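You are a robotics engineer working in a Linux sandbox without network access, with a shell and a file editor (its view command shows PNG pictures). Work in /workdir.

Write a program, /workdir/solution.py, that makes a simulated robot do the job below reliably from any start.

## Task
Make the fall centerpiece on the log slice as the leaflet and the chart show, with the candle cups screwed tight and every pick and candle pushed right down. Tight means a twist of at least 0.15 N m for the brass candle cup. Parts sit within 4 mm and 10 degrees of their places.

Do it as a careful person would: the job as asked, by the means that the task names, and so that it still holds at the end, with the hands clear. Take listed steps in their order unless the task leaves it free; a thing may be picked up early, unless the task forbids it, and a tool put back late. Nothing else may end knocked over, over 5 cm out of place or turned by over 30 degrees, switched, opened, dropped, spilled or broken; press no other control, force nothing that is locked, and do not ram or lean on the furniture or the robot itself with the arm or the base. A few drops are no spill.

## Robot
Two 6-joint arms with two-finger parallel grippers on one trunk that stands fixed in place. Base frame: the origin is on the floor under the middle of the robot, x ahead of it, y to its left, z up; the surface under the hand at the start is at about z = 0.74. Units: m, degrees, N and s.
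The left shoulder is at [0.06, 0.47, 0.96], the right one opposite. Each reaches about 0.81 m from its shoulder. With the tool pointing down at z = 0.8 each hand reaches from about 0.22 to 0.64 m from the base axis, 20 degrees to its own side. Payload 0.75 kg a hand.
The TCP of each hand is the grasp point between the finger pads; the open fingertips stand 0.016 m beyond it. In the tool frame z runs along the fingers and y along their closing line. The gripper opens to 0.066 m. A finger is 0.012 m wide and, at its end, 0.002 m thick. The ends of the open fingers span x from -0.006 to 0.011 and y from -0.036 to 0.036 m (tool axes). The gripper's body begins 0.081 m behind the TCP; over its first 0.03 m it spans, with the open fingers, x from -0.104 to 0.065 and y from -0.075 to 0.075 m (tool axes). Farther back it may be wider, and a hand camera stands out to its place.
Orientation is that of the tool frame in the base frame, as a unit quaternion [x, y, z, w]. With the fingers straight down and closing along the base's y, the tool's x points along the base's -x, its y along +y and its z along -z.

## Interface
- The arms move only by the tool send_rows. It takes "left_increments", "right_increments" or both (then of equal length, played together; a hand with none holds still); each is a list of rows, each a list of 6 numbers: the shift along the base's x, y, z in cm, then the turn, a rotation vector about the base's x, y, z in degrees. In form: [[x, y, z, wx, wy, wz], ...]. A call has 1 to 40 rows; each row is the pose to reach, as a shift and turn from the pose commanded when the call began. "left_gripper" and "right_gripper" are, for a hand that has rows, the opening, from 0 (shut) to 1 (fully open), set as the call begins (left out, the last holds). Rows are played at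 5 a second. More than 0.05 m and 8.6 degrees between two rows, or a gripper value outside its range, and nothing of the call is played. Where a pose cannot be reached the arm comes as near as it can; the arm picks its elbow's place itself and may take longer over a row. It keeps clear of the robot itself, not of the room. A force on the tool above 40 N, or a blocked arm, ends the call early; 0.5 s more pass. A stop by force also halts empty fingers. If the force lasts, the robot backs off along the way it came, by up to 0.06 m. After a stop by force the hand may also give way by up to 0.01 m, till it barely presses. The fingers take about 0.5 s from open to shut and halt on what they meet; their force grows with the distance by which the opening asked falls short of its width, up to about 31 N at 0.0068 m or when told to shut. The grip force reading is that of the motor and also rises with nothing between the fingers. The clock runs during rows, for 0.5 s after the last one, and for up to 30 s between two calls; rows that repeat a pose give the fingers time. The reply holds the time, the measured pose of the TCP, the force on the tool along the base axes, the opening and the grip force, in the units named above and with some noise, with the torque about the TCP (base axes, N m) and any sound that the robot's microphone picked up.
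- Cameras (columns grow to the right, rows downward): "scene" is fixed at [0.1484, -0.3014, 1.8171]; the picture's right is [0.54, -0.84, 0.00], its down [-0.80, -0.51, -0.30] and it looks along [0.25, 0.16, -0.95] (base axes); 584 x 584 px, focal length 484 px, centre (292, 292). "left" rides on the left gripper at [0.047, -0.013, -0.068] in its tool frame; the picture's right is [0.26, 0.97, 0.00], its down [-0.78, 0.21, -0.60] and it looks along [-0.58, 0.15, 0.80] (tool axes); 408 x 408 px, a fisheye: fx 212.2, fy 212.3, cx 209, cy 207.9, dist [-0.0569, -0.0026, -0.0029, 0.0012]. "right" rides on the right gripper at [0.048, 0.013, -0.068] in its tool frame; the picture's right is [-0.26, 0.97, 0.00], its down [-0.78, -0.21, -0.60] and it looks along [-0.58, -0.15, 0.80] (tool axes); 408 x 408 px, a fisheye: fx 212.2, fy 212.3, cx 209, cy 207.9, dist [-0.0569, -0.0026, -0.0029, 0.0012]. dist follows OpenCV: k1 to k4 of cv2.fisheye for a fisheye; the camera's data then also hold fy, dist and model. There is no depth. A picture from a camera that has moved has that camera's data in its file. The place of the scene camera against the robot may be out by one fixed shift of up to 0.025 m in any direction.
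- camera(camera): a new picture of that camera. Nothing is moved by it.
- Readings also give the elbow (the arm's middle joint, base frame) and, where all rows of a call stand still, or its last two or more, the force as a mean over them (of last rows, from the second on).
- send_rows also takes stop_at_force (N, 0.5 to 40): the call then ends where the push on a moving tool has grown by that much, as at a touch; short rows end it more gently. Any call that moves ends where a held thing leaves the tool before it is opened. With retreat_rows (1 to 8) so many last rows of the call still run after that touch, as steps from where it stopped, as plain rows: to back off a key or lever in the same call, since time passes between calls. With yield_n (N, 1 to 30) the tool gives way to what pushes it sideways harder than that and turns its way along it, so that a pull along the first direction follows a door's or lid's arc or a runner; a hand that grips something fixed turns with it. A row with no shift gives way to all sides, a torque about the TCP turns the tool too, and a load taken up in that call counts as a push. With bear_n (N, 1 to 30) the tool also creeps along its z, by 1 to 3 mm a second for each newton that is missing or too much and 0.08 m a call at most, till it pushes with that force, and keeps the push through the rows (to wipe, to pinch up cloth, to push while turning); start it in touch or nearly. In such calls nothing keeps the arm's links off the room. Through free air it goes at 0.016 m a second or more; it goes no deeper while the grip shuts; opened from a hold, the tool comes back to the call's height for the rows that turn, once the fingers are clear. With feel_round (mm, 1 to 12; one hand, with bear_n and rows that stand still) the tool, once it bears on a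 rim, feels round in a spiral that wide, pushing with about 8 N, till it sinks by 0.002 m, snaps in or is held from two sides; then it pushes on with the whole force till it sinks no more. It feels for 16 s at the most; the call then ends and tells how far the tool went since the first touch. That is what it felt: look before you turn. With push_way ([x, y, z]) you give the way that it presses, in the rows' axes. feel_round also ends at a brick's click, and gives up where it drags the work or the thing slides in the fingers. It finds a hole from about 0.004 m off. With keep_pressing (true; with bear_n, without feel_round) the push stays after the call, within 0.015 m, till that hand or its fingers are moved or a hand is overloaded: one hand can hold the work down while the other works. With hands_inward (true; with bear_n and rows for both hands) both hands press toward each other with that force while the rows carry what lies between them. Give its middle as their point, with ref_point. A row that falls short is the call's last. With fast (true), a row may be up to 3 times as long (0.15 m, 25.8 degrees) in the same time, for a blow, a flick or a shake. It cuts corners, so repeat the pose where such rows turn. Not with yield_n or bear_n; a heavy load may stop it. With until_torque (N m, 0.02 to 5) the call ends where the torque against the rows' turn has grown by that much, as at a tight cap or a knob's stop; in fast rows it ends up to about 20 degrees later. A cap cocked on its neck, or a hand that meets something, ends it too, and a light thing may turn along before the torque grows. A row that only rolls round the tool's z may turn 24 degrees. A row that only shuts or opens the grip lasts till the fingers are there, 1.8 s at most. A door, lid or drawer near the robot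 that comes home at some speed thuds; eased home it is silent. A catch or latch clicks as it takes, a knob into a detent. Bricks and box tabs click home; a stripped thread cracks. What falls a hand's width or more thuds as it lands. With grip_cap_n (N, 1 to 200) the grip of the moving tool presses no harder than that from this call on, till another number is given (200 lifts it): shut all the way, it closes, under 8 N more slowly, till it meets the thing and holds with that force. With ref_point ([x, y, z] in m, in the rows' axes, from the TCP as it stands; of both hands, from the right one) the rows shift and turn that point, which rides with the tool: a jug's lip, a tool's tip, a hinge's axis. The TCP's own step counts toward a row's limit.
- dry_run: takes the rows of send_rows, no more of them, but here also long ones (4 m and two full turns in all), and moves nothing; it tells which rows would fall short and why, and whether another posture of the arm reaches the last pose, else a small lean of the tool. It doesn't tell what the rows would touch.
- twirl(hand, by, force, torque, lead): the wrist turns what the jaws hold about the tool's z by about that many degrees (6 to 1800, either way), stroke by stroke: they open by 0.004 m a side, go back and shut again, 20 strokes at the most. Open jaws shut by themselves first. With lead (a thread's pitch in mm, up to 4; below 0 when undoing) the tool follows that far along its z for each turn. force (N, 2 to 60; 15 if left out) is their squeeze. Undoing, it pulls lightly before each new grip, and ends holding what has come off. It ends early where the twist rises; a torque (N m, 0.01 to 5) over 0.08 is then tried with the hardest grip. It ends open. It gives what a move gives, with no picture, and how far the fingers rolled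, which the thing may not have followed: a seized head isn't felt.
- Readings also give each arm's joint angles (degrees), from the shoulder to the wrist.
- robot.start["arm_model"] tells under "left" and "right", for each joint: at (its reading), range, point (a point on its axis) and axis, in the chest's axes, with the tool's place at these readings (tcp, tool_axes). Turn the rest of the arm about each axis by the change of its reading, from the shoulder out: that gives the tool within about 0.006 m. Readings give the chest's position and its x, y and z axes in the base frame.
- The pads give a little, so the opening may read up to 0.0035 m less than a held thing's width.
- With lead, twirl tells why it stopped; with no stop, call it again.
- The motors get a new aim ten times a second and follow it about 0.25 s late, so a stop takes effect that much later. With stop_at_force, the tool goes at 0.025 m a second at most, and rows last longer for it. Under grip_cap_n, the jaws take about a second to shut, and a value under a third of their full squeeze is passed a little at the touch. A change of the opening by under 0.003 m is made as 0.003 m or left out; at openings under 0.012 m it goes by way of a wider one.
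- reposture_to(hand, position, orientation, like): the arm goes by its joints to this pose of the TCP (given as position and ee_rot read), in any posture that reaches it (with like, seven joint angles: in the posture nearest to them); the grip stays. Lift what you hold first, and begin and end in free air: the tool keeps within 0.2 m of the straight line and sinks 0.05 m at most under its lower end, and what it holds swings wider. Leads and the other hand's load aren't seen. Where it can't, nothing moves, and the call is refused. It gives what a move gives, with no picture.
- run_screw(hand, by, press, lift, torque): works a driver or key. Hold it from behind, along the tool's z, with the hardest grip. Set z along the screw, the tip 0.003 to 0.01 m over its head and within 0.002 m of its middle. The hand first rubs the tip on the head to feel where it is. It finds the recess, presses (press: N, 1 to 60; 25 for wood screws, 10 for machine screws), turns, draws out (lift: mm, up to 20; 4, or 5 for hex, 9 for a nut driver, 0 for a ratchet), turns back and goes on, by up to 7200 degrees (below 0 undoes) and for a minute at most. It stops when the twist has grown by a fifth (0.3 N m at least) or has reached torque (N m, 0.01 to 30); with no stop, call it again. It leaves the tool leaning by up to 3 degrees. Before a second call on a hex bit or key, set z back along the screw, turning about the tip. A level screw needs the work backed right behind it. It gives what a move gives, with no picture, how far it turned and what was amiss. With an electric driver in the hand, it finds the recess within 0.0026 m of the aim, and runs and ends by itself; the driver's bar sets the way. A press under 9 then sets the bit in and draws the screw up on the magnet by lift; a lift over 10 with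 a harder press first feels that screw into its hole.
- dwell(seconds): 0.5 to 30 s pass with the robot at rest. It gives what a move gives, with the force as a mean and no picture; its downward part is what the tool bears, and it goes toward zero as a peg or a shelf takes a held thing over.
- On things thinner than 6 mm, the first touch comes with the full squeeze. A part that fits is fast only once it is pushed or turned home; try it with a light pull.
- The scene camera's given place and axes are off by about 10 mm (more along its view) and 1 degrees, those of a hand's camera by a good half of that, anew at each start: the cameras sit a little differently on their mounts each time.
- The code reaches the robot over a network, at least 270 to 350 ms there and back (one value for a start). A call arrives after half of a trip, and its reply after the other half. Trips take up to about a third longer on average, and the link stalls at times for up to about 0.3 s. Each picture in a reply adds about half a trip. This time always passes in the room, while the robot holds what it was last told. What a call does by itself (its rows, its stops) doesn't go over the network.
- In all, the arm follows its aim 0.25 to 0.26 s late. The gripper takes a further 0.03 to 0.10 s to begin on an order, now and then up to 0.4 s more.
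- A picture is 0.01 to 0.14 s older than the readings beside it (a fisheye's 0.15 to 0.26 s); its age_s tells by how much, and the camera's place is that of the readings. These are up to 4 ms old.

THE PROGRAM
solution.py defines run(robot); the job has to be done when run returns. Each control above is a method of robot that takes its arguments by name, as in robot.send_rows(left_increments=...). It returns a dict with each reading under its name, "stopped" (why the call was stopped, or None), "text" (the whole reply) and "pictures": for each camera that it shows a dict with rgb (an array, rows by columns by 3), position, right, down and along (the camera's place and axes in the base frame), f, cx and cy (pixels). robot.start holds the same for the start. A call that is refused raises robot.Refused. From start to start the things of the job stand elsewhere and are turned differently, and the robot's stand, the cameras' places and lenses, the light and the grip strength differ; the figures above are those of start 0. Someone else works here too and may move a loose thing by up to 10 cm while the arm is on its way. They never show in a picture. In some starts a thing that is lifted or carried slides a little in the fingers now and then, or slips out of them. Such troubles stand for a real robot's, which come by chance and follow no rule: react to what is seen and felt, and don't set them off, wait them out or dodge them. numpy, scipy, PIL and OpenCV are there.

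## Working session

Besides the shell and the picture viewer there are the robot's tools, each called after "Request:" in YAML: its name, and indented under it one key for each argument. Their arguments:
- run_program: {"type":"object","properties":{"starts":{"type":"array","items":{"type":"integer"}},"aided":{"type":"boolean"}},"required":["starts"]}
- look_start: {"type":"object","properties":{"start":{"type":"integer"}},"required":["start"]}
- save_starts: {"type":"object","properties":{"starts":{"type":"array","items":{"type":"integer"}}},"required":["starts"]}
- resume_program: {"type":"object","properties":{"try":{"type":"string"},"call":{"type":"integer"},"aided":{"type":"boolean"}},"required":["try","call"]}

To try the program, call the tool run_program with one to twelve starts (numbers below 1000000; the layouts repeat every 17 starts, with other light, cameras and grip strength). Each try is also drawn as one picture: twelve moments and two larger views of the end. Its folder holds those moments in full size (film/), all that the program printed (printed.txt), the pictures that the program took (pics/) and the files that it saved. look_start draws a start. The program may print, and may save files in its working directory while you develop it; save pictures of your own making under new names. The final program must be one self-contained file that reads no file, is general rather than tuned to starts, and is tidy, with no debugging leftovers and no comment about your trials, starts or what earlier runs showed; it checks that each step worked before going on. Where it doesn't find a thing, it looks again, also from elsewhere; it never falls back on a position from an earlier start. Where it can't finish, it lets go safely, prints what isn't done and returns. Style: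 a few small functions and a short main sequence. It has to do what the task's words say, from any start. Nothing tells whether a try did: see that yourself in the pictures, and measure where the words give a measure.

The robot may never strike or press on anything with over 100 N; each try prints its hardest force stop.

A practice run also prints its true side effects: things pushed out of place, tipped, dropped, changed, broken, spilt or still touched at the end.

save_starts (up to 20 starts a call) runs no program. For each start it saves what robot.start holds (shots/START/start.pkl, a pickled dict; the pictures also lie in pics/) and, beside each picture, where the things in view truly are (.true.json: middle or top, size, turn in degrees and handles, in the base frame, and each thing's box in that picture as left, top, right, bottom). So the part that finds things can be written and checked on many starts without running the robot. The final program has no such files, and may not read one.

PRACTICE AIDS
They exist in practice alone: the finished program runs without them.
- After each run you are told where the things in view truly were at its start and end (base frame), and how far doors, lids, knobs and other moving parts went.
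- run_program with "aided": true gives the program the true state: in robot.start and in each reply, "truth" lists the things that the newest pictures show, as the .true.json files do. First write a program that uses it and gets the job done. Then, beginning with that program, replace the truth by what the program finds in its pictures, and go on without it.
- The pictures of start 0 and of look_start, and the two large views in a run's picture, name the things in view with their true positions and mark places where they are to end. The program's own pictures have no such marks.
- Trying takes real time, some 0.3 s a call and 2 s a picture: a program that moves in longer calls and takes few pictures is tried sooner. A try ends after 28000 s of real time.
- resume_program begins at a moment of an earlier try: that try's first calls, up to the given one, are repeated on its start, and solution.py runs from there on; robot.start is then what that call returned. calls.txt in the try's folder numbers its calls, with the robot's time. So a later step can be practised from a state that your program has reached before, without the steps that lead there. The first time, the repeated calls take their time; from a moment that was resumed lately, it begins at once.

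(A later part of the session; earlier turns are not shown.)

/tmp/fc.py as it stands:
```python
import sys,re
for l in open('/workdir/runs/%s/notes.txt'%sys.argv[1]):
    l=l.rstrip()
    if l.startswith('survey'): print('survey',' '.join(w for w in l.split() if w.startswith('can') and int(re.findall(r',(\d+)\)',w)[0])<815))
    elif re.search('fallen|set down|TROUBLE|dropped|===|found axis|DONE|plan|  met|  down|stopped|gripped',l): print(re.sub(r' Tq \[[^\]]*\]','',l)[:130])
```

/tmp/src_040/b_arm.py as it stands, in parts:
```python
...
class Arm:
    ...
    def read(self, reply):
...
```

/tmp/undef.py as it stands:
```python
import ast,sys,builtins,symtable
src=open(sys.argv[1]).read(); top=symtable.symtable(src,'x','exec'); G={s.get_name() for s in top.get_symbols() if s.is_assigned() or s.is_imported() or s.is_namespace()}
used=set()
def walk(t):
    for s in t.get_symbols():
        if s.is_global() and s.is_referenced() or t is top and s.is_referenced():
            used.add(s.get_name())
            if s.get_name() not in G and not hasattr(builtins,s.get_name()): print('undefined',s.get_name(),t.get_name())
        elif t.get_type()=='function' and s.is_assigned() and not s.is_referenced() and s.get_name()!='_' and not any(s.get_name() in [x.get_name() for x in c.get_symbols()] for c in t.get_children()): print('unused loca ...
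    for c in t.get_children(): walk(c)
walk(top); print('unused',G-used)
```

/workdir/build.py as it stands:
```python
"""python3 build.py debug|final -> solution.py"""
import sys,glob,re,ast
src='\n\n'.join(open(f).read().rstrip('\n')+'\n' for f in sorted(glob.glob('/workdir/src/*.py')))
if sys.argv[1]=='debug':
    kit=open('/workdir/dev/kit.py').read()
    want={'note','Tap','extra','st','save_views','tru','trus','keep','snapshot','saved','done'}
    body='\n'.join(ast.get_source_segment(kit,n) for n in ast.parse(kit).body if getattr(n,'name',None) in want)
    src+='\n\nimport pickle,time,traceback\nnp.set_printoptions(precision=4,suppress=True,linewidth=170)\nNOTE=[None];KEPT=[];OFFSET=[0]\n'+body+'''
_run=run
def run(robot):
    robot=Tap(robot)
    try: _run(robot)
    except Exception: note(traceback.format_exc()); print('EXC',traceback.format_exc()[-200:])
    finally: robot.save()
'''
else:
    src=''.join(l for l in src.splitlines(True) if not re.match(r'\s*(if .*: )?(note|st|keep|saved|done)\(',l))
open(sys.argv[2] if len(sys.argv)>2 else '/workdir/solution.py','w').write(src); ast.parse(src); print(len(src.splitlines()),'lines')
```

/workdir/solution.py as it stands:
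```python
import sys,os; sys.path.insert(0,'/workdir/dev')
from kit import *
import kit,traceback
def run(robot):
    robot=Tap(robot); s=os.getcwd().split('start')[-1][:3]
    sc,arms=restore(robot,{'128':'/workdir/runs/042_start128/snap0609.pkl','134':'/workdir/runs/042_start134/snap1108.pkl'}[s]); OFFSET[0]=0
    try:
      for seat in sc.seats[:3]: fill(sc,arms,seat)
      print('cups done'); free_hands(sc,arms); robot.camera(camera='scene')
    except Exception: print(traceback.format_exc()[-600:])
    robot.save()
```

```bash
cd /workdir && python3 /tmp/fc.py 043_start128 | grep -E "fallen|set down|TROUBLE|DONE|stopped" | cut -c1-110; cp -r src /tmp/src_045; python3 build.py final && python3 /tmp/undef.py solution.py | head; wc -l solution.py; sed -n '1,400p' solution.py
```

```text
   [10 stopped: stopped in row 3 (right hand): the torque grew by the amount asked; the commanded pose is now 
  stroke to 6 twist -0.18 p [531.9 -25.6 792.2] tilt 26.5 F [-2.6 -0.7  0.1] w 0.0266 32.4 stopped in row 3 (r
  DONE candle cup [532. -24. 795.] None
fallen right 54.54557618846596 90.00000000000001 -5.363237081737999e-17
TROUBLE the candle cup is not where it was
fallen right 44.925307123830834 89.99999999999999 1.7035548441940278e-16
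TROUBLE a candle cup has to be stood up
set down True 7.112581746500064 7.849165925081062 [ 0.5753 -0.5473  0.76  ] [-0.0028  0.0028 -1.    ]
fallen right 30.000011459665256 90.0 -1.6493844019708776e-16
TROUBLE a candle cup has to be stood up
set down True 7.119546874990837 7.119546874990837 [ 0.4001 -0.5221  0.76  ] [-0.0036 -0.0037 -1.    ]
fallen right 11.917773745778504 90.00000000000001 0.766044443118978
TROUBLE a candle cup has to be stood up
set down False 6.494016479984601 6.494016479984601 [ 0.5253 -0.4719  0.7627] [ 0.0042  0.6508 -0.7593]
   [720 stopped: stopped in row 10 (right hand): the torque grew by the amount asked; the commanded pose is no
  stroke to 1074 twist -0.22 p [468.3 -58.9 797.3] tilt 0.3 F [-0.7  0.  -0.8] w 0.0268 33.1 stopped in row 10
  DONE candle cup [467. -57. 795.] None
fallen left 43.24999978399086 179.99988540334746 -0.6427876096865391
TROUBLE a candle cup has to be stood up
set down True 15.520172061504429 15.672890258465518 [0.4752 0.4276 0.76  ] [ 0.4609 -0.4566 -0.761 ]
fallen left 28.714999784298712 90.00000000000001 0.6691306063588583
TROUBLE a candle cup has to be stood up
set down False 15.174146204709661 15.174146204709661 [0.4503 0.4525 0.76  ] [ 0.533   0.523  -0.6651]
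   [1147 stopped: stopped in row 13 (left hand): the torque grew by the amount asked; the commanded pose is no
  stroke to 1128 twist -0.26 p [471.7  14.7 797.9] tilt 20.0 F [-1.7  1.7  1.4] w 0.0266 33.4 stopped in row 1
  DONE candle cup [472.  17. 795.] None
1728 lines
unused local start play
unused local start swing
unused local outward sight_log
unused local models misfits
unused local place misfits
unused local a solid
unused local side clear_pixels
unused local inner clear_pixels
unused local face lettering
unused local middle thread_shown
1728 solution.py
"""Makes the fall centerpiece on the log slice."""
from functools import lru_cache
from itertools import takewhile

import cv2
import numpy as np
from scipy import ndimage
from scipy.optimize import least_squares
from scipy.spatial.distance import cdist
from scipy.spatial.transform import Rotation

TABLE_Z = 0.74
RACK_Z = 0.768
LOG_Z = 0.772
LOG_RADIUS = 0.15
UP = np.array([0.0, 0.0, 1.0])
STATION = np.array([0.33, 0.0, 1.04])  # where the hands meet


class Trouble(Exception):
    """A step did not work."""


# ---------------------------------------------------------------- geometry

def unit(v):
    v = np.asarray(v, float)
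    return v / (np.linalg.norm(v, axis=-1, keepdims=True) + 1e-12)


def norm(v):
    return np.linalg.norm(v, axis=-1)


def angle(a, b):
    """Degrees between two directions."""
    return np.degrees(np.arccos(np.clip(np.sum(unit(a) * unit(b), -1), -1, 1)))


def turn(vector):
    return cv2.Rodrigues(np.array(vector, float))[0]


def turn_vector(R):
    return cv2.Rodrigues(np.ascontiguousarray(R))[0].ravel()


def rot_y(a):
    c, s = np.cos(a), np.sin(a)
    return np.array([[c, 0, s], [0, 1, 0], [-s, 0, c]])


def rot_z(a):
    c, s = np.cos(a), np.sin(a)
    return np.array([[c, -s, 0], [s, c, 0], [0, 0, 1]])


def pose(p, R=np.eye(3)):
    T = np.eye(4)
    T[:3, :3], T[:3, 3] = R, p
    return T


def pose6(v):
    return pose(v[:3], turn(v[3:6]))


def inverse(T):
    return pose(-T[:3, :3].T @ T[:3, 3], T[:3, :3].T)


def apply(T, points):
    return np.asarray(points) @ T[:3, :3].T + T[:3, 3]


def shifted(T, by):
    return pose(T[:3, 3] + by, T[:3, :3])


def backed(T, by):
    return T @ pose([0, 0, -by])


def align(a, b):
    """The smallest turn that takes direction a to direction b."""
    return turn(unit(np.cross(a, b)) * np.radians(angle(a, b)))


def hand_turn(heading, lean=0.0):
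    """Tool axes: fingers down, then leant by `lean` toward `heading`, the camera's way of looking."""
    return rot_z(np.radians(heading)) @ rot_y(np.radians(180 - lean))


def heading_of(v):
    return np.degrees(np.arctan2(v[1], v[0]))


def level(heading):
    return np.array([np.cos(np.radians(heading)), np.sin(np.radians(heading)), 0.0])


def across(axis):
    """Two unit vectors square to the axis."""
    u = unit(np.cross(axis, UP if abs(axis[2]) < 0.9 else [1, 0, 0]))
    return u, np.cross(axis, u)


def ring(radius, degrees):
    """Points of the log's frame at these angles from the sign's slot."""
    a = np.radians(degrees)
    return -radius * np.c_[np.cos(a), np.sin(a), 0 * a]


HOLE_ANGLES = 32 + 26.9 * np.arange(6)
HOLES = ring(0.12, np.r_[0, HOLE_ANGLES, -HOLE_ANGLES])
STUDS = ring(0.042, [60, 180, -60])


# -------------------------------------------------------------- kinematics

SIDE = {"left": 1, "right": -1}
LINKS = np.array([[0, 0, 0], [0.05955, 0, 0.3], [0, 0, 0.2], [0, 0, 0.1], [0, 0, 0.1047], [0, 0, 0.0951]])
JOINT_TURNS = (rot_z, rot_y, rot_y, rot_z, rot_y, rot_z)
JOINT_LOW = np.radians([-170, -100, 30, -120, 14, -168])
JOINT_HIGH = np.radians([170, 67, 160, 120, 120, 168])
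JOINT_PLAY = np.radians([0.25, 0.52, 0.32, 0.07, 0.1, 0.18])
STIFFNESS = np.array([73, 235, 280, 40, 87, 8.0])
MOUNTS = {"left": [0.0486, -0.0135, -0.0676, -0.5433, -0.4165, 1.264],
          "right": [0.0479, 0.0126, -0.0672, -0.4486, -0.5817, 1.7588]}


def shoulder(hand):
    return np.array([0.06, 0.47 * SIDE[hand], 0.96])


def chain(hand, q):
    """The places of the joints, and the tool's pose."""
    R, points = np.eye(3), [shoulder(hand)]
    for joint, link, a in zip(JOINT_TURNS, LINKS, q):
        R = R @ joint(a)
        points.append(points[-1] + R @ link)
    return np.array(points), pose(points[-1], R)


def forward(hand, q):
    return chain(hand, q)[1]


def backward(hand, T):
    """Joint angles for a tool pose, elbow up; None beyond reach."""
    w = T[:3, 3] - 0.1998 * T[:3, 2] - shoulder(hand)
    upper, fore, bend = np.hypot(0.05955, 0.3), 0.3, np.arctan2(0.05955, 0.3)
    c = (w @ w - upper ** 2 - fore ** 2) / (2 * upper * fore)
    if abs(c) > 1:
        return None
    e = np.arccos(c)
    q1 = np.arctan2(w[1], w[0])
    q2 = np.arctan2(np.hypot(w[0], w[1]), w[2]) - np.arctan2(fore * np.sin(e), upper + fore * c) - bend
    M = (rot_z(q1) @ rot_y(q2 + e + bend)).T @ T[:3, :3]
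    return np.array([q1, q2, e + bend, np.arctan2(M[1, 2], M[0, 2]),
                     np.arccos(np.clip(M[2, 2], -1, 1)), np.arctan2(M[2, 1], -M[2, 0])])


def reach(hand, T):
    """Joint angles for a pose that lies well within the joints' ranges, else None."""
    q = backward(hand, T)
    return q if q is not None and (q > JOINT_LOW).all() and (q < JOINT_HIGH).all() else None


def joint_error(q, model):
    """True less read joint angles: fixed offsets, and a part that goes with the weight on each joint."""
    up = (rot_y(q[1] + q[2]) @ rot_z(q[3]) @ rot_y(q[4]))[2]
    fore = np.sin(q[1] + q[2])
    loads = [0, np.sin(q[1]), fore, fore * np.sin(q[3]) * np.sin(q[4]), up[0], 0]
    return model[:6] + model[12:18] * loads


def jacobian(hand, q, point):
    """How a point that rides on the tool, and the tool's turn, follow the joints (6 by 6)."""
    places, R, columns = chain(hand, q)[0], np.eye(3), []
    for joint, place, a in zip(JOINT_TURNS, places, q):
        axis = R[:, 1 if joint is rot_y else 2]
        columns.append(np.r_[np.cross(axis, point - place), axis])
        R = R @ joint(a)
    return np.array(columns).T


def sag(hand, q, push=0.0):
    """How far the joints have to be aimed beyond these angles to bear the arm's weight, less a downward push."""
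    places, tool = chain(hand, q)
    upper = jacobian(hand, q, places[2])[2] * (np.arange(6) < 2)
    return (5.0 * upper + (6.6 - push) * jacobian(hand, q, apply(tool, [0, 0, -0.13]))[2]) / STIFFNESS


# ------------------------------------------------------- arms and cameras

class View:
    """A picture from a hand's camera, and where the camera truly was."""

    def __init__(self, arm, picture):
        self.arm, self.q, self.rgb = arm, arm.q, picture["rgb"]
        self.hands = [(arm.other.tool, arm.other.width)]
        self.focal = np.array([picture["f"], picture["fy"]])
        self.centre = np.array([picture["cx"], picture["cy"]])
        self.dist = np.array(picture["dist"])
        u, _, v = np.linalg.svd(np.array([picture["right"], picture["down"], picture["along"]]).T)
        self.told = inverse(forward(arm.hand, arm.q)) @ pose(picture["position"], u @ v)
        self.tool, self.T = self.poses(arm.model)
        self.hands.append((self.tool, arm.width))

    def poses(self, model):
        """Where the tool and the camera were by this model of the arm's errors."""
        mount = pose6(MOUNTS[self.arm.hand])
        tool = forward(self.arm.hand, self.q + joint_error(self.q, model)) @ self.told @ inverse(mount)
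        return tool, tool @ pose6(model[6:12]) @ mount

    def stretch(self, t):
        k, t2 = self.dist, t * t
        return 1 + t2 * (k[0] + t2 * (k[1] + t2 * (k[2] + t2 * k[3])))

    def project(self, points, T=None):
        p = apply(inverse(self.T if T is None else T), points)
        r = np.hypot(p[..., 0], p[..., 1]) + 1e-12
        t = np.minimum(np.arctan2(r, p[..., 2]), 1.5)
        return p[..., :2] * (t * self.stretch(t) / r)[..., None] * self.focal + self.centre

    def rays(self, pixels):
        x = (np.asarray(pixels, float) - self.centre) / self.focal
        t = bent = norm(x) + 1e-12
        for _ in range(10):
            t = np.minimum(bent / self.stretch(t), 1.5)
        return np.concatenate([x * (np.sin(t) / bent)[..., None], np.cos(t)[..., None]], -1) @ self.T[:3, :3].T

    def on_level(self, pixels, z):
        d = self.rays(pixels)
        return self.T[:3, 3] + d * ((z - self.T[2, 3]) / np.minimum(d[..., 2], -1e-3))[..., None]


class Arm:
    """One arm, moved by its true pose: `model` holds the errors of its joints and of its camera's mount."""

    USUAL = np.r_[np.zeros(12), np.radians([0, 0.35, 0.1, 0.6, 0.65, 0])]
    SPREAD = np.r_[np.radians([2, 1.5, 1, 3, 3, 3]), [0.01] * 3, np.radians([0.5] * 3),
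                   np.radians([0.001, 0.15, 0.2, 0.15, 0.15, 0.001])]

    def __init__(self, robot, hand):
        self.robot, self.hand = robot, hand
        self.model = self.USUAL
        self.other = None
        self.white = np.full(3, 120.0)
        self.read(robot.start)
        self.aim = self.at_rest

    def read(self, reply):
        self.reply = reply
        self.q = np.radians(np.delete(reply[self.hand + "_joint angles"], 2))
        self.q[[0, 3, 5]] *= -SIDE[self.hand]
        told = pose(reply[self.hand + "_position"], Rotation.from_quat(reply[self.hand + "_ee_rot"]).as_matrix())
        finer = backward(self.hand, told)
        if finer is not None and np.abs(finer - self.q).max() < 0.02:
            self.q = finer
        self.width = reply[self.hand + "_gripper_width"]
        self.force = np.array(reply[self.hand + "_force"])

    @property
    def joints(self):
        return self.q + joint_error(self.q, self.model)

    @property
    def tool(self):
        return forward(self.hand, self.joints)

    @property
    def at_rest(self):
        """The joints' aims that keep the arm where it is."""
        return self.q + sag(self.hand, self.q)

    @property
    def camera_mount(self):
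        return pose6(self.model[6:12]) @ pose6(MOUNTS[self.hand])

    def play(self, aims, opening=None, **options):
        """Aims the joints at these angles, one set a row. False if the arm was stopped or fell short."""
        if opening is not None:
            options[self.hand + "_gripper"] = float(np.clip(opening / 0.066, 0, 1))
        for first in range(0, len(aims), 40):
            start = forward(self.hand, self.aim)
            rows = [np.r_[100 * (T[:3, 3] - start[:3, 3]), np.degrees(turn_vector(T[:3, :3] @ start[:3, :3].T))].tolist()
                    for T in (forward(self.hand, q) for q in aims[first:first + 40])]
            try:
                reply = self.robot.send_rows(**{self.hand + "_increments": rows}, **options)
            except self.robot.Refused as refusal:
                raise Trouble("a move was refused (%s)" % refusal)
            self.read(reply)
            self.other.read(reply)
            self.aim = aims[first:first + 40][-1]
            if reply["stopped"]:  # a stop takes back the aims of both arms
                self.other.aim = self.other.at_rest
            if reply["stopped"] or "out of reach" in reply["text"]:
                self.aim = self.at_rest
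                return False
        return True

    def look(self):
        return View(self, self.robot.camera(camera=self.hand)["pictures"][self.hand])

    def follow(self, path, rest=1, push=0.0, **options):
        """Takes the joints from the first of these true angles through the rest, each aimed ahead by its
        friction, with a downward push of so many newtons. False if the arm was stopped."""
        path = np.array([q - joint_error(q, self.model) for q in path])
        slack, aims = np.clip(self.aim - self.at_rest, -JOINT_PLAY - 0.008, JOINT_PLAY + 0.008), [self.aim]
        for q, step, left in zip(path[1:], np.diff(path, axis=0), path[-1] - path):
            way = np.sign(np.where(np.abs(step) > 0.002, step, left * (np.abs(left) > 0.6 * JOINT_PLAY)))
            slack = np.where((way != 0) & (slack * way < JOINT_PLAY), JOINT_PLAY * way, slack)
            aim = q + sag(self.hand, q, push) + slack
            change = inverse(forward(self.hand, aims[-1])) @ forward(self.hand, aim)
            count = int(max(norm(change[:3, 3]) / 0.035, norm(turn_vector(change[:3, :3])) / 0.125)) + 1
            aims += list(np.linspace(aims[-1], aim, count + 1)[1:])
        return self.play(aims[1:] + aims[-1:] * rest, **options)

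    def swing(self, q, **options):
        """Moves by the joints, in free air."""
        start = self.joints
        poses = [forward(self.hand, start + s * (q - start)) for s in np.linspace(0, 1, 11)]
        need = max(max(norm(b[:3, 3] - a[:3, 3]) / 0.024, norm(turn_vector(b[:3, :3] @ a[:3, :3].T)) / 0.085)
                   for a, b in zip(poses, poses[1:]))
        self.aim = np.clip(self.aim, self.at_rest - JOINT_PLAY - 0.012, self.at_rest + JOINT_PLAY + 0.012)
        return self.follow([start + s * (q - start) for s in eased(int(10 * need) + 2)], **options)

    def line(self, T, step=0.012, **options):
        """Moves the tool along a straight line, as far as it reaches. False if it didn't get to the end."""
        start = self.tool
        shift, twist = T[:3, 3] - start[:3, 3], turn_vector(T[:3, :3] @ start[:3, :3].T)
        count = int(max(norm(shift) / step, norm(twist) / 0.08)) + 1
        path = [backward(self.hand, pose(start[:3, 3] + s * shift, turn(s * twist) @ start[:3, :3])) for s in eased(count)]
        reached = [self.joints] + list(takewhile(lambda q: q is not None, path[1:]))
        return self.follow(reached, **options) and len(reached) == len(path)

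    def nudge(self, change, rest=2):
        """Changes the joints' aims by a little."""
        return self.play([self.aim + change / 2] + [self.aim + change] * rest)

    def steer(self, point, goal, down=0.0, push=0.0):
        """Joint change that brings a point of the tool over the goal, chiefly by the wrist, which has little
        friction, takes it `down` by so much and adds so many newtons of push."""
        place = apply(self.tool, point)
        J = jacobian(self.hand, self.joints, place)
        freedom = np.array([0.15, 0.02, 0.02, 1, 1, 0.01])
        aside = freedom * (J[:2].T @ np.linalg.solve(J[:2] * freedom @ J[:2].T, 0.6 * (goal - place)[:2]))
        sink = J.T @ np.linalg.solve(J @ J.T + np.diag([1e-6] * 3 + [1e-2] * 3), [0, 0, -down, 0, 0, 0])
        return aside + sink - J[2] * push / STIFFNESS

    def lower(self, point, goal, force=5.0):
        """Lets a point of the tool straight down to the goal; stops where it meets something. Gives its height."""
        for _ in range(40):
            height = apply(self.tool, point)[2]
            off = norm((apply(self.tool, point) - goal)[:2])
            if self.force[2] > force or height < goal[2] + 0.0005:
                break
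            self.nudge(self.steer(point, goal, min(height - goal[2] + 0.0005, 0.0008 if off > 0.0012 else 0.0025)))
        return apply(self.tool, point)[2]

    def grip(self, opening, force=200):
        """Opens or shuts the fingers; gives the opening that they come to."""
        self.play([self.aim] * 3, opening=opening, grip_cap_n=force)
        return self.width


def eased(count):
    s = np.linspace(0, 1, count + 1)
    return 0.5 * s + 0.25 * (1 - np.cos(np.pi * s))


# ---------------------------------------------- the log, and calibration on it

def dark_spots(rgb):
    """Middles of the small dark spots that have bare wood all round them."""
    rgb = rgb.astype(np.float32)
    grey = rgb @ np.float32([0.5, 0.4, 0.1])
    ground = cv2.morphologyEx(cv2.GaussianBlur(grey, (0, 0), 0.7), cv2.MORPH_CLOSE, disc(11))
    count, labels, stats, _ = cv2.connectedComponentsWithStats(((grey < 0.7 * ground) & (ground > 45)).astype(np.uint8))
    spots = []
    for i in range(1, count):
        x, y, w, h, area = stats[i]
        if area < 3 or max(w, h) > 44 or min(x, y) < 4 or max(x + w, y + h) > len(grey) - 4:
            continue
        box = np.s_[y - 4:y + h + 4, x - 4:x + w + 4]
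        spot = (labels[box] == i).astype(np.uint8)
        near, wider, widest = (cv2.dilate(spot, np.ones((n, n), np.uint8)) > 0 for n in (3, 5, 7))
        rim, rim_grey = rgb[box][widest & ~wider], grey[box][widest & ~wider]
        red, green, blue = rim.T
        wood = (red > 1.15 * blue) & (red > green) & (green > 0.66 * red) & (rim_grey > 0.7 * np.median(rim_grey))
        weight = np.clip(0.85 - grey[box] / (np.median(rim_grey) + 1), 0, 0.6) * near
        if wood.mean() > 0.95 and weight.max() > 0.2:
            rows, columns = np.mgrid[box]
            spots.append([np.average(columns, weights=weight), np.average(rows, weights=weight)])
    return np.array(spots).reshape(-1, 2)


def disc(radius):
```

```bash
cd /workdir && sed -n '400,550p' solution.py; echo ......; sed -n '/^# -* regrip\|^# -*.*hand to hand\|^def at_station/,/^def survey/p' solution.py | head -5; grep -n "^# ---" solution.py
```

```text
def disc(radius):
    return cv2.getStructuringElement(cv2.MORPH_ELLIPSE, (2 * radius + 1, 2 * radius + 1))


def match_holes(view, spots, log, gates=(12, 6, 2), stiffness=(10, 3)):
    """Pairs spots with the log's holes, from a rough pose: the pose, the holes' numbers, their pixels."""
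    x, weights = np.zeros(6), np.repeat(stiffness, 3)
    for gate in gates:
        gaps = norm(view.project(apply(log @ pose6(x), HOLES))[:, None] - spots[None])
        holes = np.flatnonzero(gaps.min(1, initial=1e3) < gate)
        if len(holes) < 3:
            return log, holes[:0], spots[:0]
        seen = spots[gaps[holes].argmin(1)]
        x = least_squares(lambda x: np.r_[(view.project(apply(log @ pose6(x), HOLES[holes])) - seen).ravel(),
                                          x * weights], x, loss="soft_l1", f_scale=0.5).x
    good = norm(view.project(apply(log @ pose6(x), HOLES[holes])) - seen) < 0.8
    return log @ pose6(x), holes[good], seen[good]


def search_log(view, roughly=None):
    """Finds the ring of holes anywhere in a picture; `roughly`, a pose of the log, narrows its turn."""
    spots = dark_spots(view.rgb)
    places = view.on_level(spots, LOG_Z)
    guesses = []
    for a in places:
        for b in places:
            half = norm(b - a) / 2
            if 0.04 < half < 0.118:
                centre = (a + b) / 2 + np.cross(UP, unit(b - a)) * np.sqrt(0.12 ** 2 - half ** 2)
                guesses.append((np.maximum(0, 1 - np.abs(norm(places - centre) - 0.12) / 0.015).sum(), centre, a))
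    best = (None, [], [])
    for _, centre, spot in sorted(guesses, key=lambda g: -g[0])[:3]:
        for hole in HOLES:
            R = rot_z(np.radians(heading_of(spot - centre) - heading_of(hole)))
            if roughly is None or angle(R[:, 0], roughly[:3, 0]) < 14:
                best = max(best, match_holes(view, spots, pose(centre, R), (16, 8, 3, 2)), key=lambda m: len(m[1]))
    return best


def camera_pose(arm, target, heading, lean, roll, distance, sight=(-0.33, 0, 0.94)):
    """The tool's pose from which its camera sees the target along `sight`, a direction in the tool's axes."""
    R = turn(level(heading) * np.radians(roll)) @ hand_turn(heading, lean)
    return pose(target - R @ (unit(sight) * distance + arm.camera_mount[:3, 3]), R)


def within_reach(arm, T, lowest):
    """Joint angles for this pose, lifted and drawn toward the shoulder as far as need be."""
    T = shifted(T, UP * max(0, lowest - T[2, 3]))
    for _ in range(40):
        q = reach(arm.hand, T)
        if q is not None:
            return q
        T = shifted(T, 0.01 * unit(shoulder(arm.hand) - T[:3, 3]) * [1, 1, 0])
    return None


def park(arm):
    """Draws the arm back to its own side."""
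    home = backward(arm.hand, pose([0.30, 0.47 * SIDE[arm.hand], 1.05], hand_turn(0)))
    risen = within_reach(arm, arm.tool, 0.97)
    if arm.tool[2, 3] < 0.96 and risen is not None:
        arm.line(forward(arm.hand, risen), step=0.02)
    if np.abs(home - arm.joints).max() > 0.05:
        arm.swing(home)


def at_station(arm, roll, point=np.zeros(3)):
    """The pose in which a hand points at the other, its last joint at `roll`, with a point of it at the station."""
    R = hand_turn(-90 * SIDE[arm.hand], 55)
    if roll is not None:
        R = R @ rot_z(np.radians(roll) - backward(arm.hand, pose(STATION, R))[5])
    return pose(STATION - R @ point, R)


def flat(log):
    return pose(np.r_[log[:2, 3], LOG_Z], rot_z(np.radians(heading_of(log[:3, 0]))))


def find_log(arm):
    """Looks about for the log's ring of holes, then squarely at it; gives the log's rough pose."""
    for x, y in ((0.42, -0.08), (0.42, 0.05), (0.42, -0.22), (0.30, -0.08), (0.54, -0.08)):
        target = np.array([x, y, LOG_Z])
        for distance in (0.36, 0.28, 0.32):
            outward = heading_of(target - shoulder(arm.hand))
            arm.swing(within_reach(arm, camera_pose(arm, target, outward, 10, 0, distance), 0.95), rest=3)
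            log, holes, _ = search_log(arm.look())
            if len(holes) >= 11 and 0 in holes:
                return flat(log)
            if len(holes) < 5:
                break
            target = flat(log)[:3, 3]
    raise Trouble("the log slice is not to be seen")


CALIBRATION_POSES = (
    (0, 0, 0, 0.26), (0, 30, 0, 0.30), (40, 25, 15, 0.24), (80, 0, 25, 0.22), (115, -20, 0, 0.25),
    (70, -25, -15, 0.30), (30, -20, 0, 0.22), (0, 5, -30, 0.24), (0, 35, 0, 0.22), (0, 5, 30, 0.24),
    (-30, -20, 0, 0.32), (-70, -25, 15, 0.22), (-115, -20, 0, 0.28), (-80, 0, -25, 0.24), (-40, 25, -15, 0.22),
    (0, 15, 0, 0.36))


def sight_log(arm, log):
    """Looks at the log in many postures; gives (view, holes, pixels) for each."""
    sightings = []
    outward = heading_of(log[:3, 3] - shoulder(arm.hand))
    poses = [camera_pose(arm, log[:3, 3], outward + heading, *rest) for heading, *rest in CALIBRATION_POSES]
    for T in poses + [at_station(arm, roll) for roll in (165, 115, 65, -65, -115, -165)]:
        q = within_reach(arm, T, 0.93)
        if q is not None:
            arm.swing(q, rest=3)
            view = arm.look()
            _, holes, pixels = search_log(view, log)
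            if len(holes) >= 6:
                sightings.append((view, holes, pixels))
    return sightings


def fit_arms(arms, sightings, log):
    """Fits both arms' errors and the log's place to the sightings; gives the log's pose and each one's misfit."""
    def unpack(x):
        models = {arm: Arm.USUAL + Arm.SPREAD * m for arm, m in zip(arms, x[3:].reshape(2, -1))}
        return models, log @ pose([0.05 * x[0], 0.05 * x[1], 0], rot_z(0.2 * x[2]))

    def misfits(x):
        models, place = unpack(x)
        return [(view.project(apply(place, HOLES[holes]), view.poses(models[view.arm])[1]) - pixels).ravel()
                for view, holes, pixels in sightings]

    x = np.r_[0, 0, 0, np.concatenate([(arm.model - Arm.USUAL) / Arm.SPREAD for arm in arms])]
    for loss in ("soft_l1", "cauchy"):
        x = least_squares(lambda x: np.concatenate(misfits(x) + [0.7 * x]), x, loss=loss, max_nfev=40).x
    models, place = unpack(x)
    for arm in arms:
        arm.model = models[arm]
    return place, np.array([np.std(m) for m in misfits(x)])


def calibrate(arms):
    """Learns each arm's errors from its pictures of the log's holes; gives the log's pose."""
    for _ in range(3):
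        sightings, log = [], None
        for arm in arms:
            arm.model = Arm.USUAL
            park(arm.other)
            log = find_log(arm) if log is None else log
            sightings.append(sight_log(arm, log))
        if min(map(len, sightings)) >= 8:
            log, misfits = fit_arms(arms, sum(sightings, []), log)
            if np.percentile(misfits, 85) < 0.8:
                return log
    raise Trouble("the arms could not be calibrated")
......
def at_station(arm, roll, point=np.zeros(3)):
    """The pose in which a hand points at the other, its last joint at `roll`, with a point of it at the station."""
    R = hand_turn(-90 * SIDE[arm.hand], 55)
    if roll is not None:
        R = R @ rot_z(np.radians(roll) - backward(arm.hand, pose(STATION, R))[5])
24:# ---------------------------------------------------------------- geometry
119:# -------------------------------------------------------------- kinematics
195:# ------------------------------------------------------- arms and cameras
374:# ---------------------------------------------- the log, and calibration on it
553:# ------------------------------------------------------------------- parts
641:# ------------------------------------------------------------------ seeing
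866:# ------------------------------------------------------------------ survey
956:# ---------------------------------------------------- the table, and planning
1188:# ------------------------------------------------- taking and holding parts
1370:# ------------------------------------------- turning a part, from hand to hand
1451:# ------------------------------------------------------------- seating parts
1525:# ------------------------------------------------------------- screwing cups
1620:# ------------------------------------------------------------ the whole job
```

```bash
cd /workdir && n=$(grep -n "^def set_down" solution.py | cut -d: -f1); m=$(grep -n "^def survey" solution.py | cut -d: -f1); sed -n "$((n+20)),$((m))p" solution.py
```

```text
    let_go(part)


# ------------------------------------------- turning a part, from hand to hand

def stem_holds(kind):
    """Holds on the end of a part's stem, from below and aslant."""
    turns = [rot_z(np.radians(spin)) @ rot_y(np.radians(180 - slant))
             for spin in range(0, 360, 180 if kind is SIGN else 20) for slant in (-80, -65, -50, -35, 35, 50, 65, 80)]
    return [inverse(pose(kind.tip - [0, 0, 0.007 + kind.foot[:, 1].max() / 2] - 0.009 * R[:, 2], R)) for R in turns]


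def gap_between(hold, openings, other_hold, other_opening):
    """How near two hands come to each other on one part, while the first goes through these openings."""
    relative = hold @ inverse(other_hold)
    fingers = [np.vstack([finger_points(width, range(14, -30, -4), 5) for width in widths])
               for widths in (openings, [other_opening])]
    body, other_body = hand_points(max(openings)), hand_points(other_opening)
    return min(cdist(fingers[0], apply(relative, fingers[1])).min(),
               cdist(body[body[:, 2] < -0.04], apply(relative, other_body)).min() - 0.02)


def meetings(kind, giver, hold, openings, wanted, taker_opening):
    """Ways to pass a part to the other hand in one of the wanted holds, the best first:
    (cost, the giver's pose, the taker's hold)."""
    options, over = [], np.array([0, -SIDE[giver.hand], 0])
    for other in wanted:
        a, b = hold[2, :3], other[2, :3]
        if not 100 < angle(a, b) < 155:
            continue
        R = np.c_[over, -UP, np.cross(over, -UP)] @ np.array([unit(a - b), unit(a + b), unit(np.cross(a, b))])
        for yaw in (0, 0.3, -0.3):
            T = pose(STATION - 0.05 * UP, rot_z(yaw) @ R)
            if all(reach(arm.hand, backed(T @ inverse(h), by)) is not None
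                   for arm, h in ((giver, hold), (giver.other, other)) for by in (0, 0.09)):
                cost = crowding(gap_between(hold, openings, other, taker_opening)) + 0.05 * abs(angle(a, b) - 115)
                cost += crowding(gap_round(kind, other, taker_opening) + 0.004)
                cost += 3 * (1 - (hold[1, :3] @ other[1, :3]) ** 2)  # a soft part is best squeezed one way by both
                options.append((cost, T @ inverse(hold), other))
                break
    return sorted(options, key=lambda option: option[0])


def hand_over(part, place, wanted, opening):
    """The other hand takes the part in the wanted hold, and the first lets go and draws back.
    False if its fingers did not come upon it; the first then keeps the part."""
    giver, taker, squeeze = part.arm, part.arm.other, part.kind.squeeze
    taker.line(backed(taker.tool, 0.05))
    giver.swing(backward(giver.hand, place), rest=3)
    grasp = giver.tool @ part.hold @ inverse(wanted)
    arrived = taker.swing(backward(taker.hand, backed(grasp, 0.09)), opening=opening / 1000, grip_cap_n=200) and \
        taker.line(backed(grasp, 0.025), step=0.008) and taker.line(grasp, step=0.003, rest=2) and taker.line(grasp, rest=2)
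    if not arrived or not 0.0007 < taker.grip(0, squeeze) < opening / 1000 - 0.01:
        taker.grip(opening / 1000)
        taker.line(backed(taker.tool, 0.08))
        return False
    giver.grip(0, 4)  # a soft part takes its new shape while both hands still have it
    taker.grip(0, squeeze)
    hold = inverse(taker.tool) @ giver.tool @ part.hold
    giver.grip(min(giver.width + 0.018, 0.066))
    part.arm, part.hold = taker, hold
    giver.line(backed(giver.tool, 0.08), step=0.006)
    if taker.width < 0.0007:
        part.arm = None
        raise Trouble("the %s fell between the hands" % part.kind.name)
    return True


def regrip(part, hold):
    """Changes the hold on a part: the other hand has it by the stem meanwhile."""
    arm, kind = part.arm, part.kind
    narrow = round(2000 * kind.foot[:, 1].max()) + 14
    before, after = np.minimum(1000 * arm.width + np.array([0, 12, 28]), 66), opening_for(kind, hold, 18)
    wanted = [hold @ pose([0, 0, 0], rot_z(spin)) for spin in np.radians([0] if kind is SIGN else range(0, 360, 20))]
    options = [(first[0] + second[0], first, second)
               for first in meetings(kind, arm, part.hold, before, stem_holds(kind), narrow)[:8]
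               for second in meetings(kind, arm.other, first[2], [narrow], wanted, after)[:1]]
    if not options:
        raise Trouble("the %s can't be turned in the hands" % kind.name)
    _, first, second = min(options, key=lambda option: option[0])
    if hand_over(part, *first[1:], narrow) and not hand_over(part, *second[1:], after):
        raise Trouble("the %s could not be passed from hand to hand" % kind.name)


# ------------------------------------------------------------- seating parts

POKES = ring(0.001 * np.sqrt(np.arange(11))[:, None], 137.5 * np.arange(11))


def sight_seat(scene, part, seat):
    """Corrects the log's pose by a look at the seat from the hand that holds the part."""
    view = part.arm.look()
    if seat.kind is not CANDLE:
        return sight_holes(scene, view, seat.mouth)
    cup = scene.log @ pose(seat.mouth * [1, 1, 0] + CUP.tip[2] * UP, hand_turn(0))
    candle = apply(inverse(cup) @ part.arm.tool @ part.hold, 1.1 * CANDLE.body)
    T, likeness = fit_solids([Patch(view, cup[:3, 3], 0.035, count=64)], [("gold", CUP.head, candle)], cup,
                             shift=(0.005, 0.005, 0), edges=(0.003, 0.001))
    if likeness > 0.4:
        scene.move_log(shifted(scene.log, T[:3, 3] - cup[:3, 3]))
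    return likeness > 0.4


def enter(arm, tip, mouth, pokes):
    """Lets the tip down at these places round a mouth, till it sinks well below the rim."""
    rim = mouth[2] - 0.003
    for offset in pokes:
        low = arm.lower(tip, mouth + offset - 0.012 * UP)
        if not rim - 0.003 < low < mouth[2] + 0.009:
            return low < rim
        rim = max(rim, low)
        arm.line(shifted(arm.tool, (rim + 0.008 - low) * UP), step=0.004)
    return False


def insert(scene, part, seat, attempt):
    """Puts a held part into its seat and pushes it right down. False if it didn't go in; it is then lifted clear."""
    arm, kind, tip = part.arm, part.kind, apply(part.hold, part.kind.tip)
    in_log = inverse(scene.log) @ placing(scene, arm, part, part.hold, seat, GIVE)[1]
    T = scene.log @ in_log
    aside = 0.022 * unit(T[:3, 0] * [1, 1, 0]) * (part.hold[0, 2] < 0.3) + 0.012 * level(137.5 * attempt) * (attempt > 0)
    park(arm.other)
    travel(scene, arm, shifted(T, (seat.depth + 0.04) * UP - aside), apply(part.hold, kind.body))
    check_held(part)
    if not sight_seat(scene, part, seat):
        return False
    T, mouth, pokes = scene.log @ in_log, apply(scene.log, seat.mouth), POKES @ rot_z(attempt)
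    if kind is CUP:  # it sinks so little that the stud's top is felt first, to compare
        pokes = np.vstack([0.005 * T[:3, 1] * [1, 1, 0], pokes])
    near = all(arm.line(shifted(T, (seat.depth + gap) * UP), step=0.005, stop_at_force=14) for gap in (0.02, 0.012))
    if near and (seat.depth == 0 or enter(arm, tip, mouth, pokes)):
        low = arm.lower(tip, np.r_[apply(arm.tool, tip)[:2], mouth[2] - seat.depth - 0.008], force=kind.push)
        check_held(part)
        if -0.0045 < low - mouth[2] + seat.depth < 0.0065:  # any deeper, it has moved in the fingers
            return True
    arm.line(shifted(arm.tool, 0.035 * UP), step=0.005)
    return False


def move(scene, part, arm, grasp, seat):
    """Takes a part, learns how it is held, turns it in the hands if need be, and leaves it in a seat."""
    take(scene, arm, part, grasp)
    least, better = best_hold(scene, arm, part, seat)
    for attempt in range(6):
        measure(scene, part)
        cost = placing(scene, arm, part, part.hold, seat, GIVE)[0]
        if cost > least + REGRIP * (1 + attempt):
            regrip(part, better)
        elif insert(scene, part, seat, attempt):
            part.T = scene.seated(seat)
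            let_go(part)
            if not is_there(scene, arm, part):
                raise Trouble("the %s did not stay in its place" % part.kind.name)
            part.seat = seat
            return
    raise Trouble("the %s does not go into its place" % part.kind.name)


# ------------------------------------------------------------- screwing cups

TIGHT = 0.18  # N m as the wrist reads it, its own friction included
STRIDE = 6  # degrees a row


def best_stroke(scene, arms, cup):
    """The arm, and the tool's axes with which it turns a cup clockwise, as far as it can in one grip."""
    options = []
    for arm in arms:
        for lean in LEANS[2:-3]:
            poses = [pose(cup.centre, hand_turn(heading, lean)) for heading in range(360, -360, -STRIDE)]
            costs = pose_costs(scene, arm, cup, poses, [inverse(T) @ cup.T for T in poses], 14, 0.03)
            first = 0
            for i, T in enumerate(poses):
                if costs[i] > 10:
                    first = i + 1
                elif i > first and np.abs(backward(arm.hand, T) - backward(arm.hand, poses[i - 1])).max() > 0.3:
                    first = i
                elif 4 < i - first < 40:
                    options.append((costs[first:i + 1].max() + 40 / (i - first), arm, poses[first:i + 1]))
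    if not options:
        raise Trouble("no hand can turn the candle cup")
    _, arm, poses = min(options, key=lambda option: option[0])
    return arm, [T[:3, :3] for T in poses]


def begin_stroke(scene, arms, cup):
    """Brings a hand round a cup; gives the arm, and its joint angles along a stroke just above that place."""
    arm, turns = best_stroke(scene, arms, cup)
    reach_for(scene, arm, cup, pose(cup.centre, turns[0]))
    path = [backward(arm.hand, pose(cup.centre + 0.005 * UP, R)) for R in turns]
    if any(q is None for q in path):
        raise Trouble("the candle cup is out of reach")
    return arm, np.array(path)


def grip_cup(arm):
    arm.grip(0)
    if not holding(arm, CUP):
        raise Trouble("the candle cup is not in the fingers")


def release_cup(arm):
    arm.play([arm.at_rest] * 2)
    arm.grip(0.042)


def twist(arm):
    """The torque that the hand puts on what it holds, clockwise as seen from the wrist."""
    return -np.dot(arm.reply[arm.hand + "_ft_torque"], arm.tool[:3, 2])


def run_down(scene, arms, cup):
    """Turns a cup down its stud, stroke by stroke, till the twist rises. False if it only spins."""
    arm, path = begin_stroke(scene, arms, cup)
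    for _ in range(0, 1800, STRIDE * len(path)):
        grip_cup(arm)
        free = arm.follow(arm.joints + path - path[0], push=3, until_torque=0.12) and twist(arm) < TIGHT
        row = max(1, norm(path - arm.joints).argmin())
        release_cup(arm)
        if not free:
            cup.T = shifted(cup.T, UP * (LOG_Z + CUP.tip[2] - cup.centre[2]))
            return True
        arm.follow([arm.joints, *path[row::-1]])
        arm.lower(np.zeros(3), cup.centre, force=8)
    return False


def is_tight(scene, arms, cup):
    """Twists a cup slowly with the hardest grip, and tells whether it holds against the twist that is asked for."""
    arm, path = begin_stroke(scene, arms, cup)
    grip_cup(arm)
    creep, held = arm.joints - path[0] + np.linspace(path[:-1], path[1:], 4, False, axis=1).reshape(-1, 6)[:40], 0
    for step in zip(creep, creep[1:]):
        arm.follow(step)
        held += twist(arm) > TIGHT
        if held == 3:
            break
    release_cup(arm)
    arm.line(shifted(arm.tool, 0.04 * UP), step=0.006)
    return held == 3


def screw(scene, arms, cup):
    """Screws a cup tight. One that only spins is not on the thread, and counts as loose again."""
    for _ in range(3):
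        if not run_down(scene, arms, cup):
            cup.seat = None
            return
        if is_tight(scene, arms, cup):
            return
    raise Trouble("the candle cup does not get tight")


# ------------------------------------------------------------ the whole job

def survey(scene, arms):
```

```bash
cd /workdir && cp solution.py /tmp/final_045.py && grep -nE "note\(|st\(arm|keep\(|saved\(|done\(|open\(|pickle|truth" solution.py; awk 'length>130' solution.py | wc -l; python3 -c "import ast;ast.parse(open('solution.py').read())"
```

```text
1573:def twist(arm):
1583:        free = arm.follow(arm.joints + path - path[0], push=3, until_torque=0.12) and twist(arm) < TIGHT
1601:        held += twist(arm) > TIGHT
0
```

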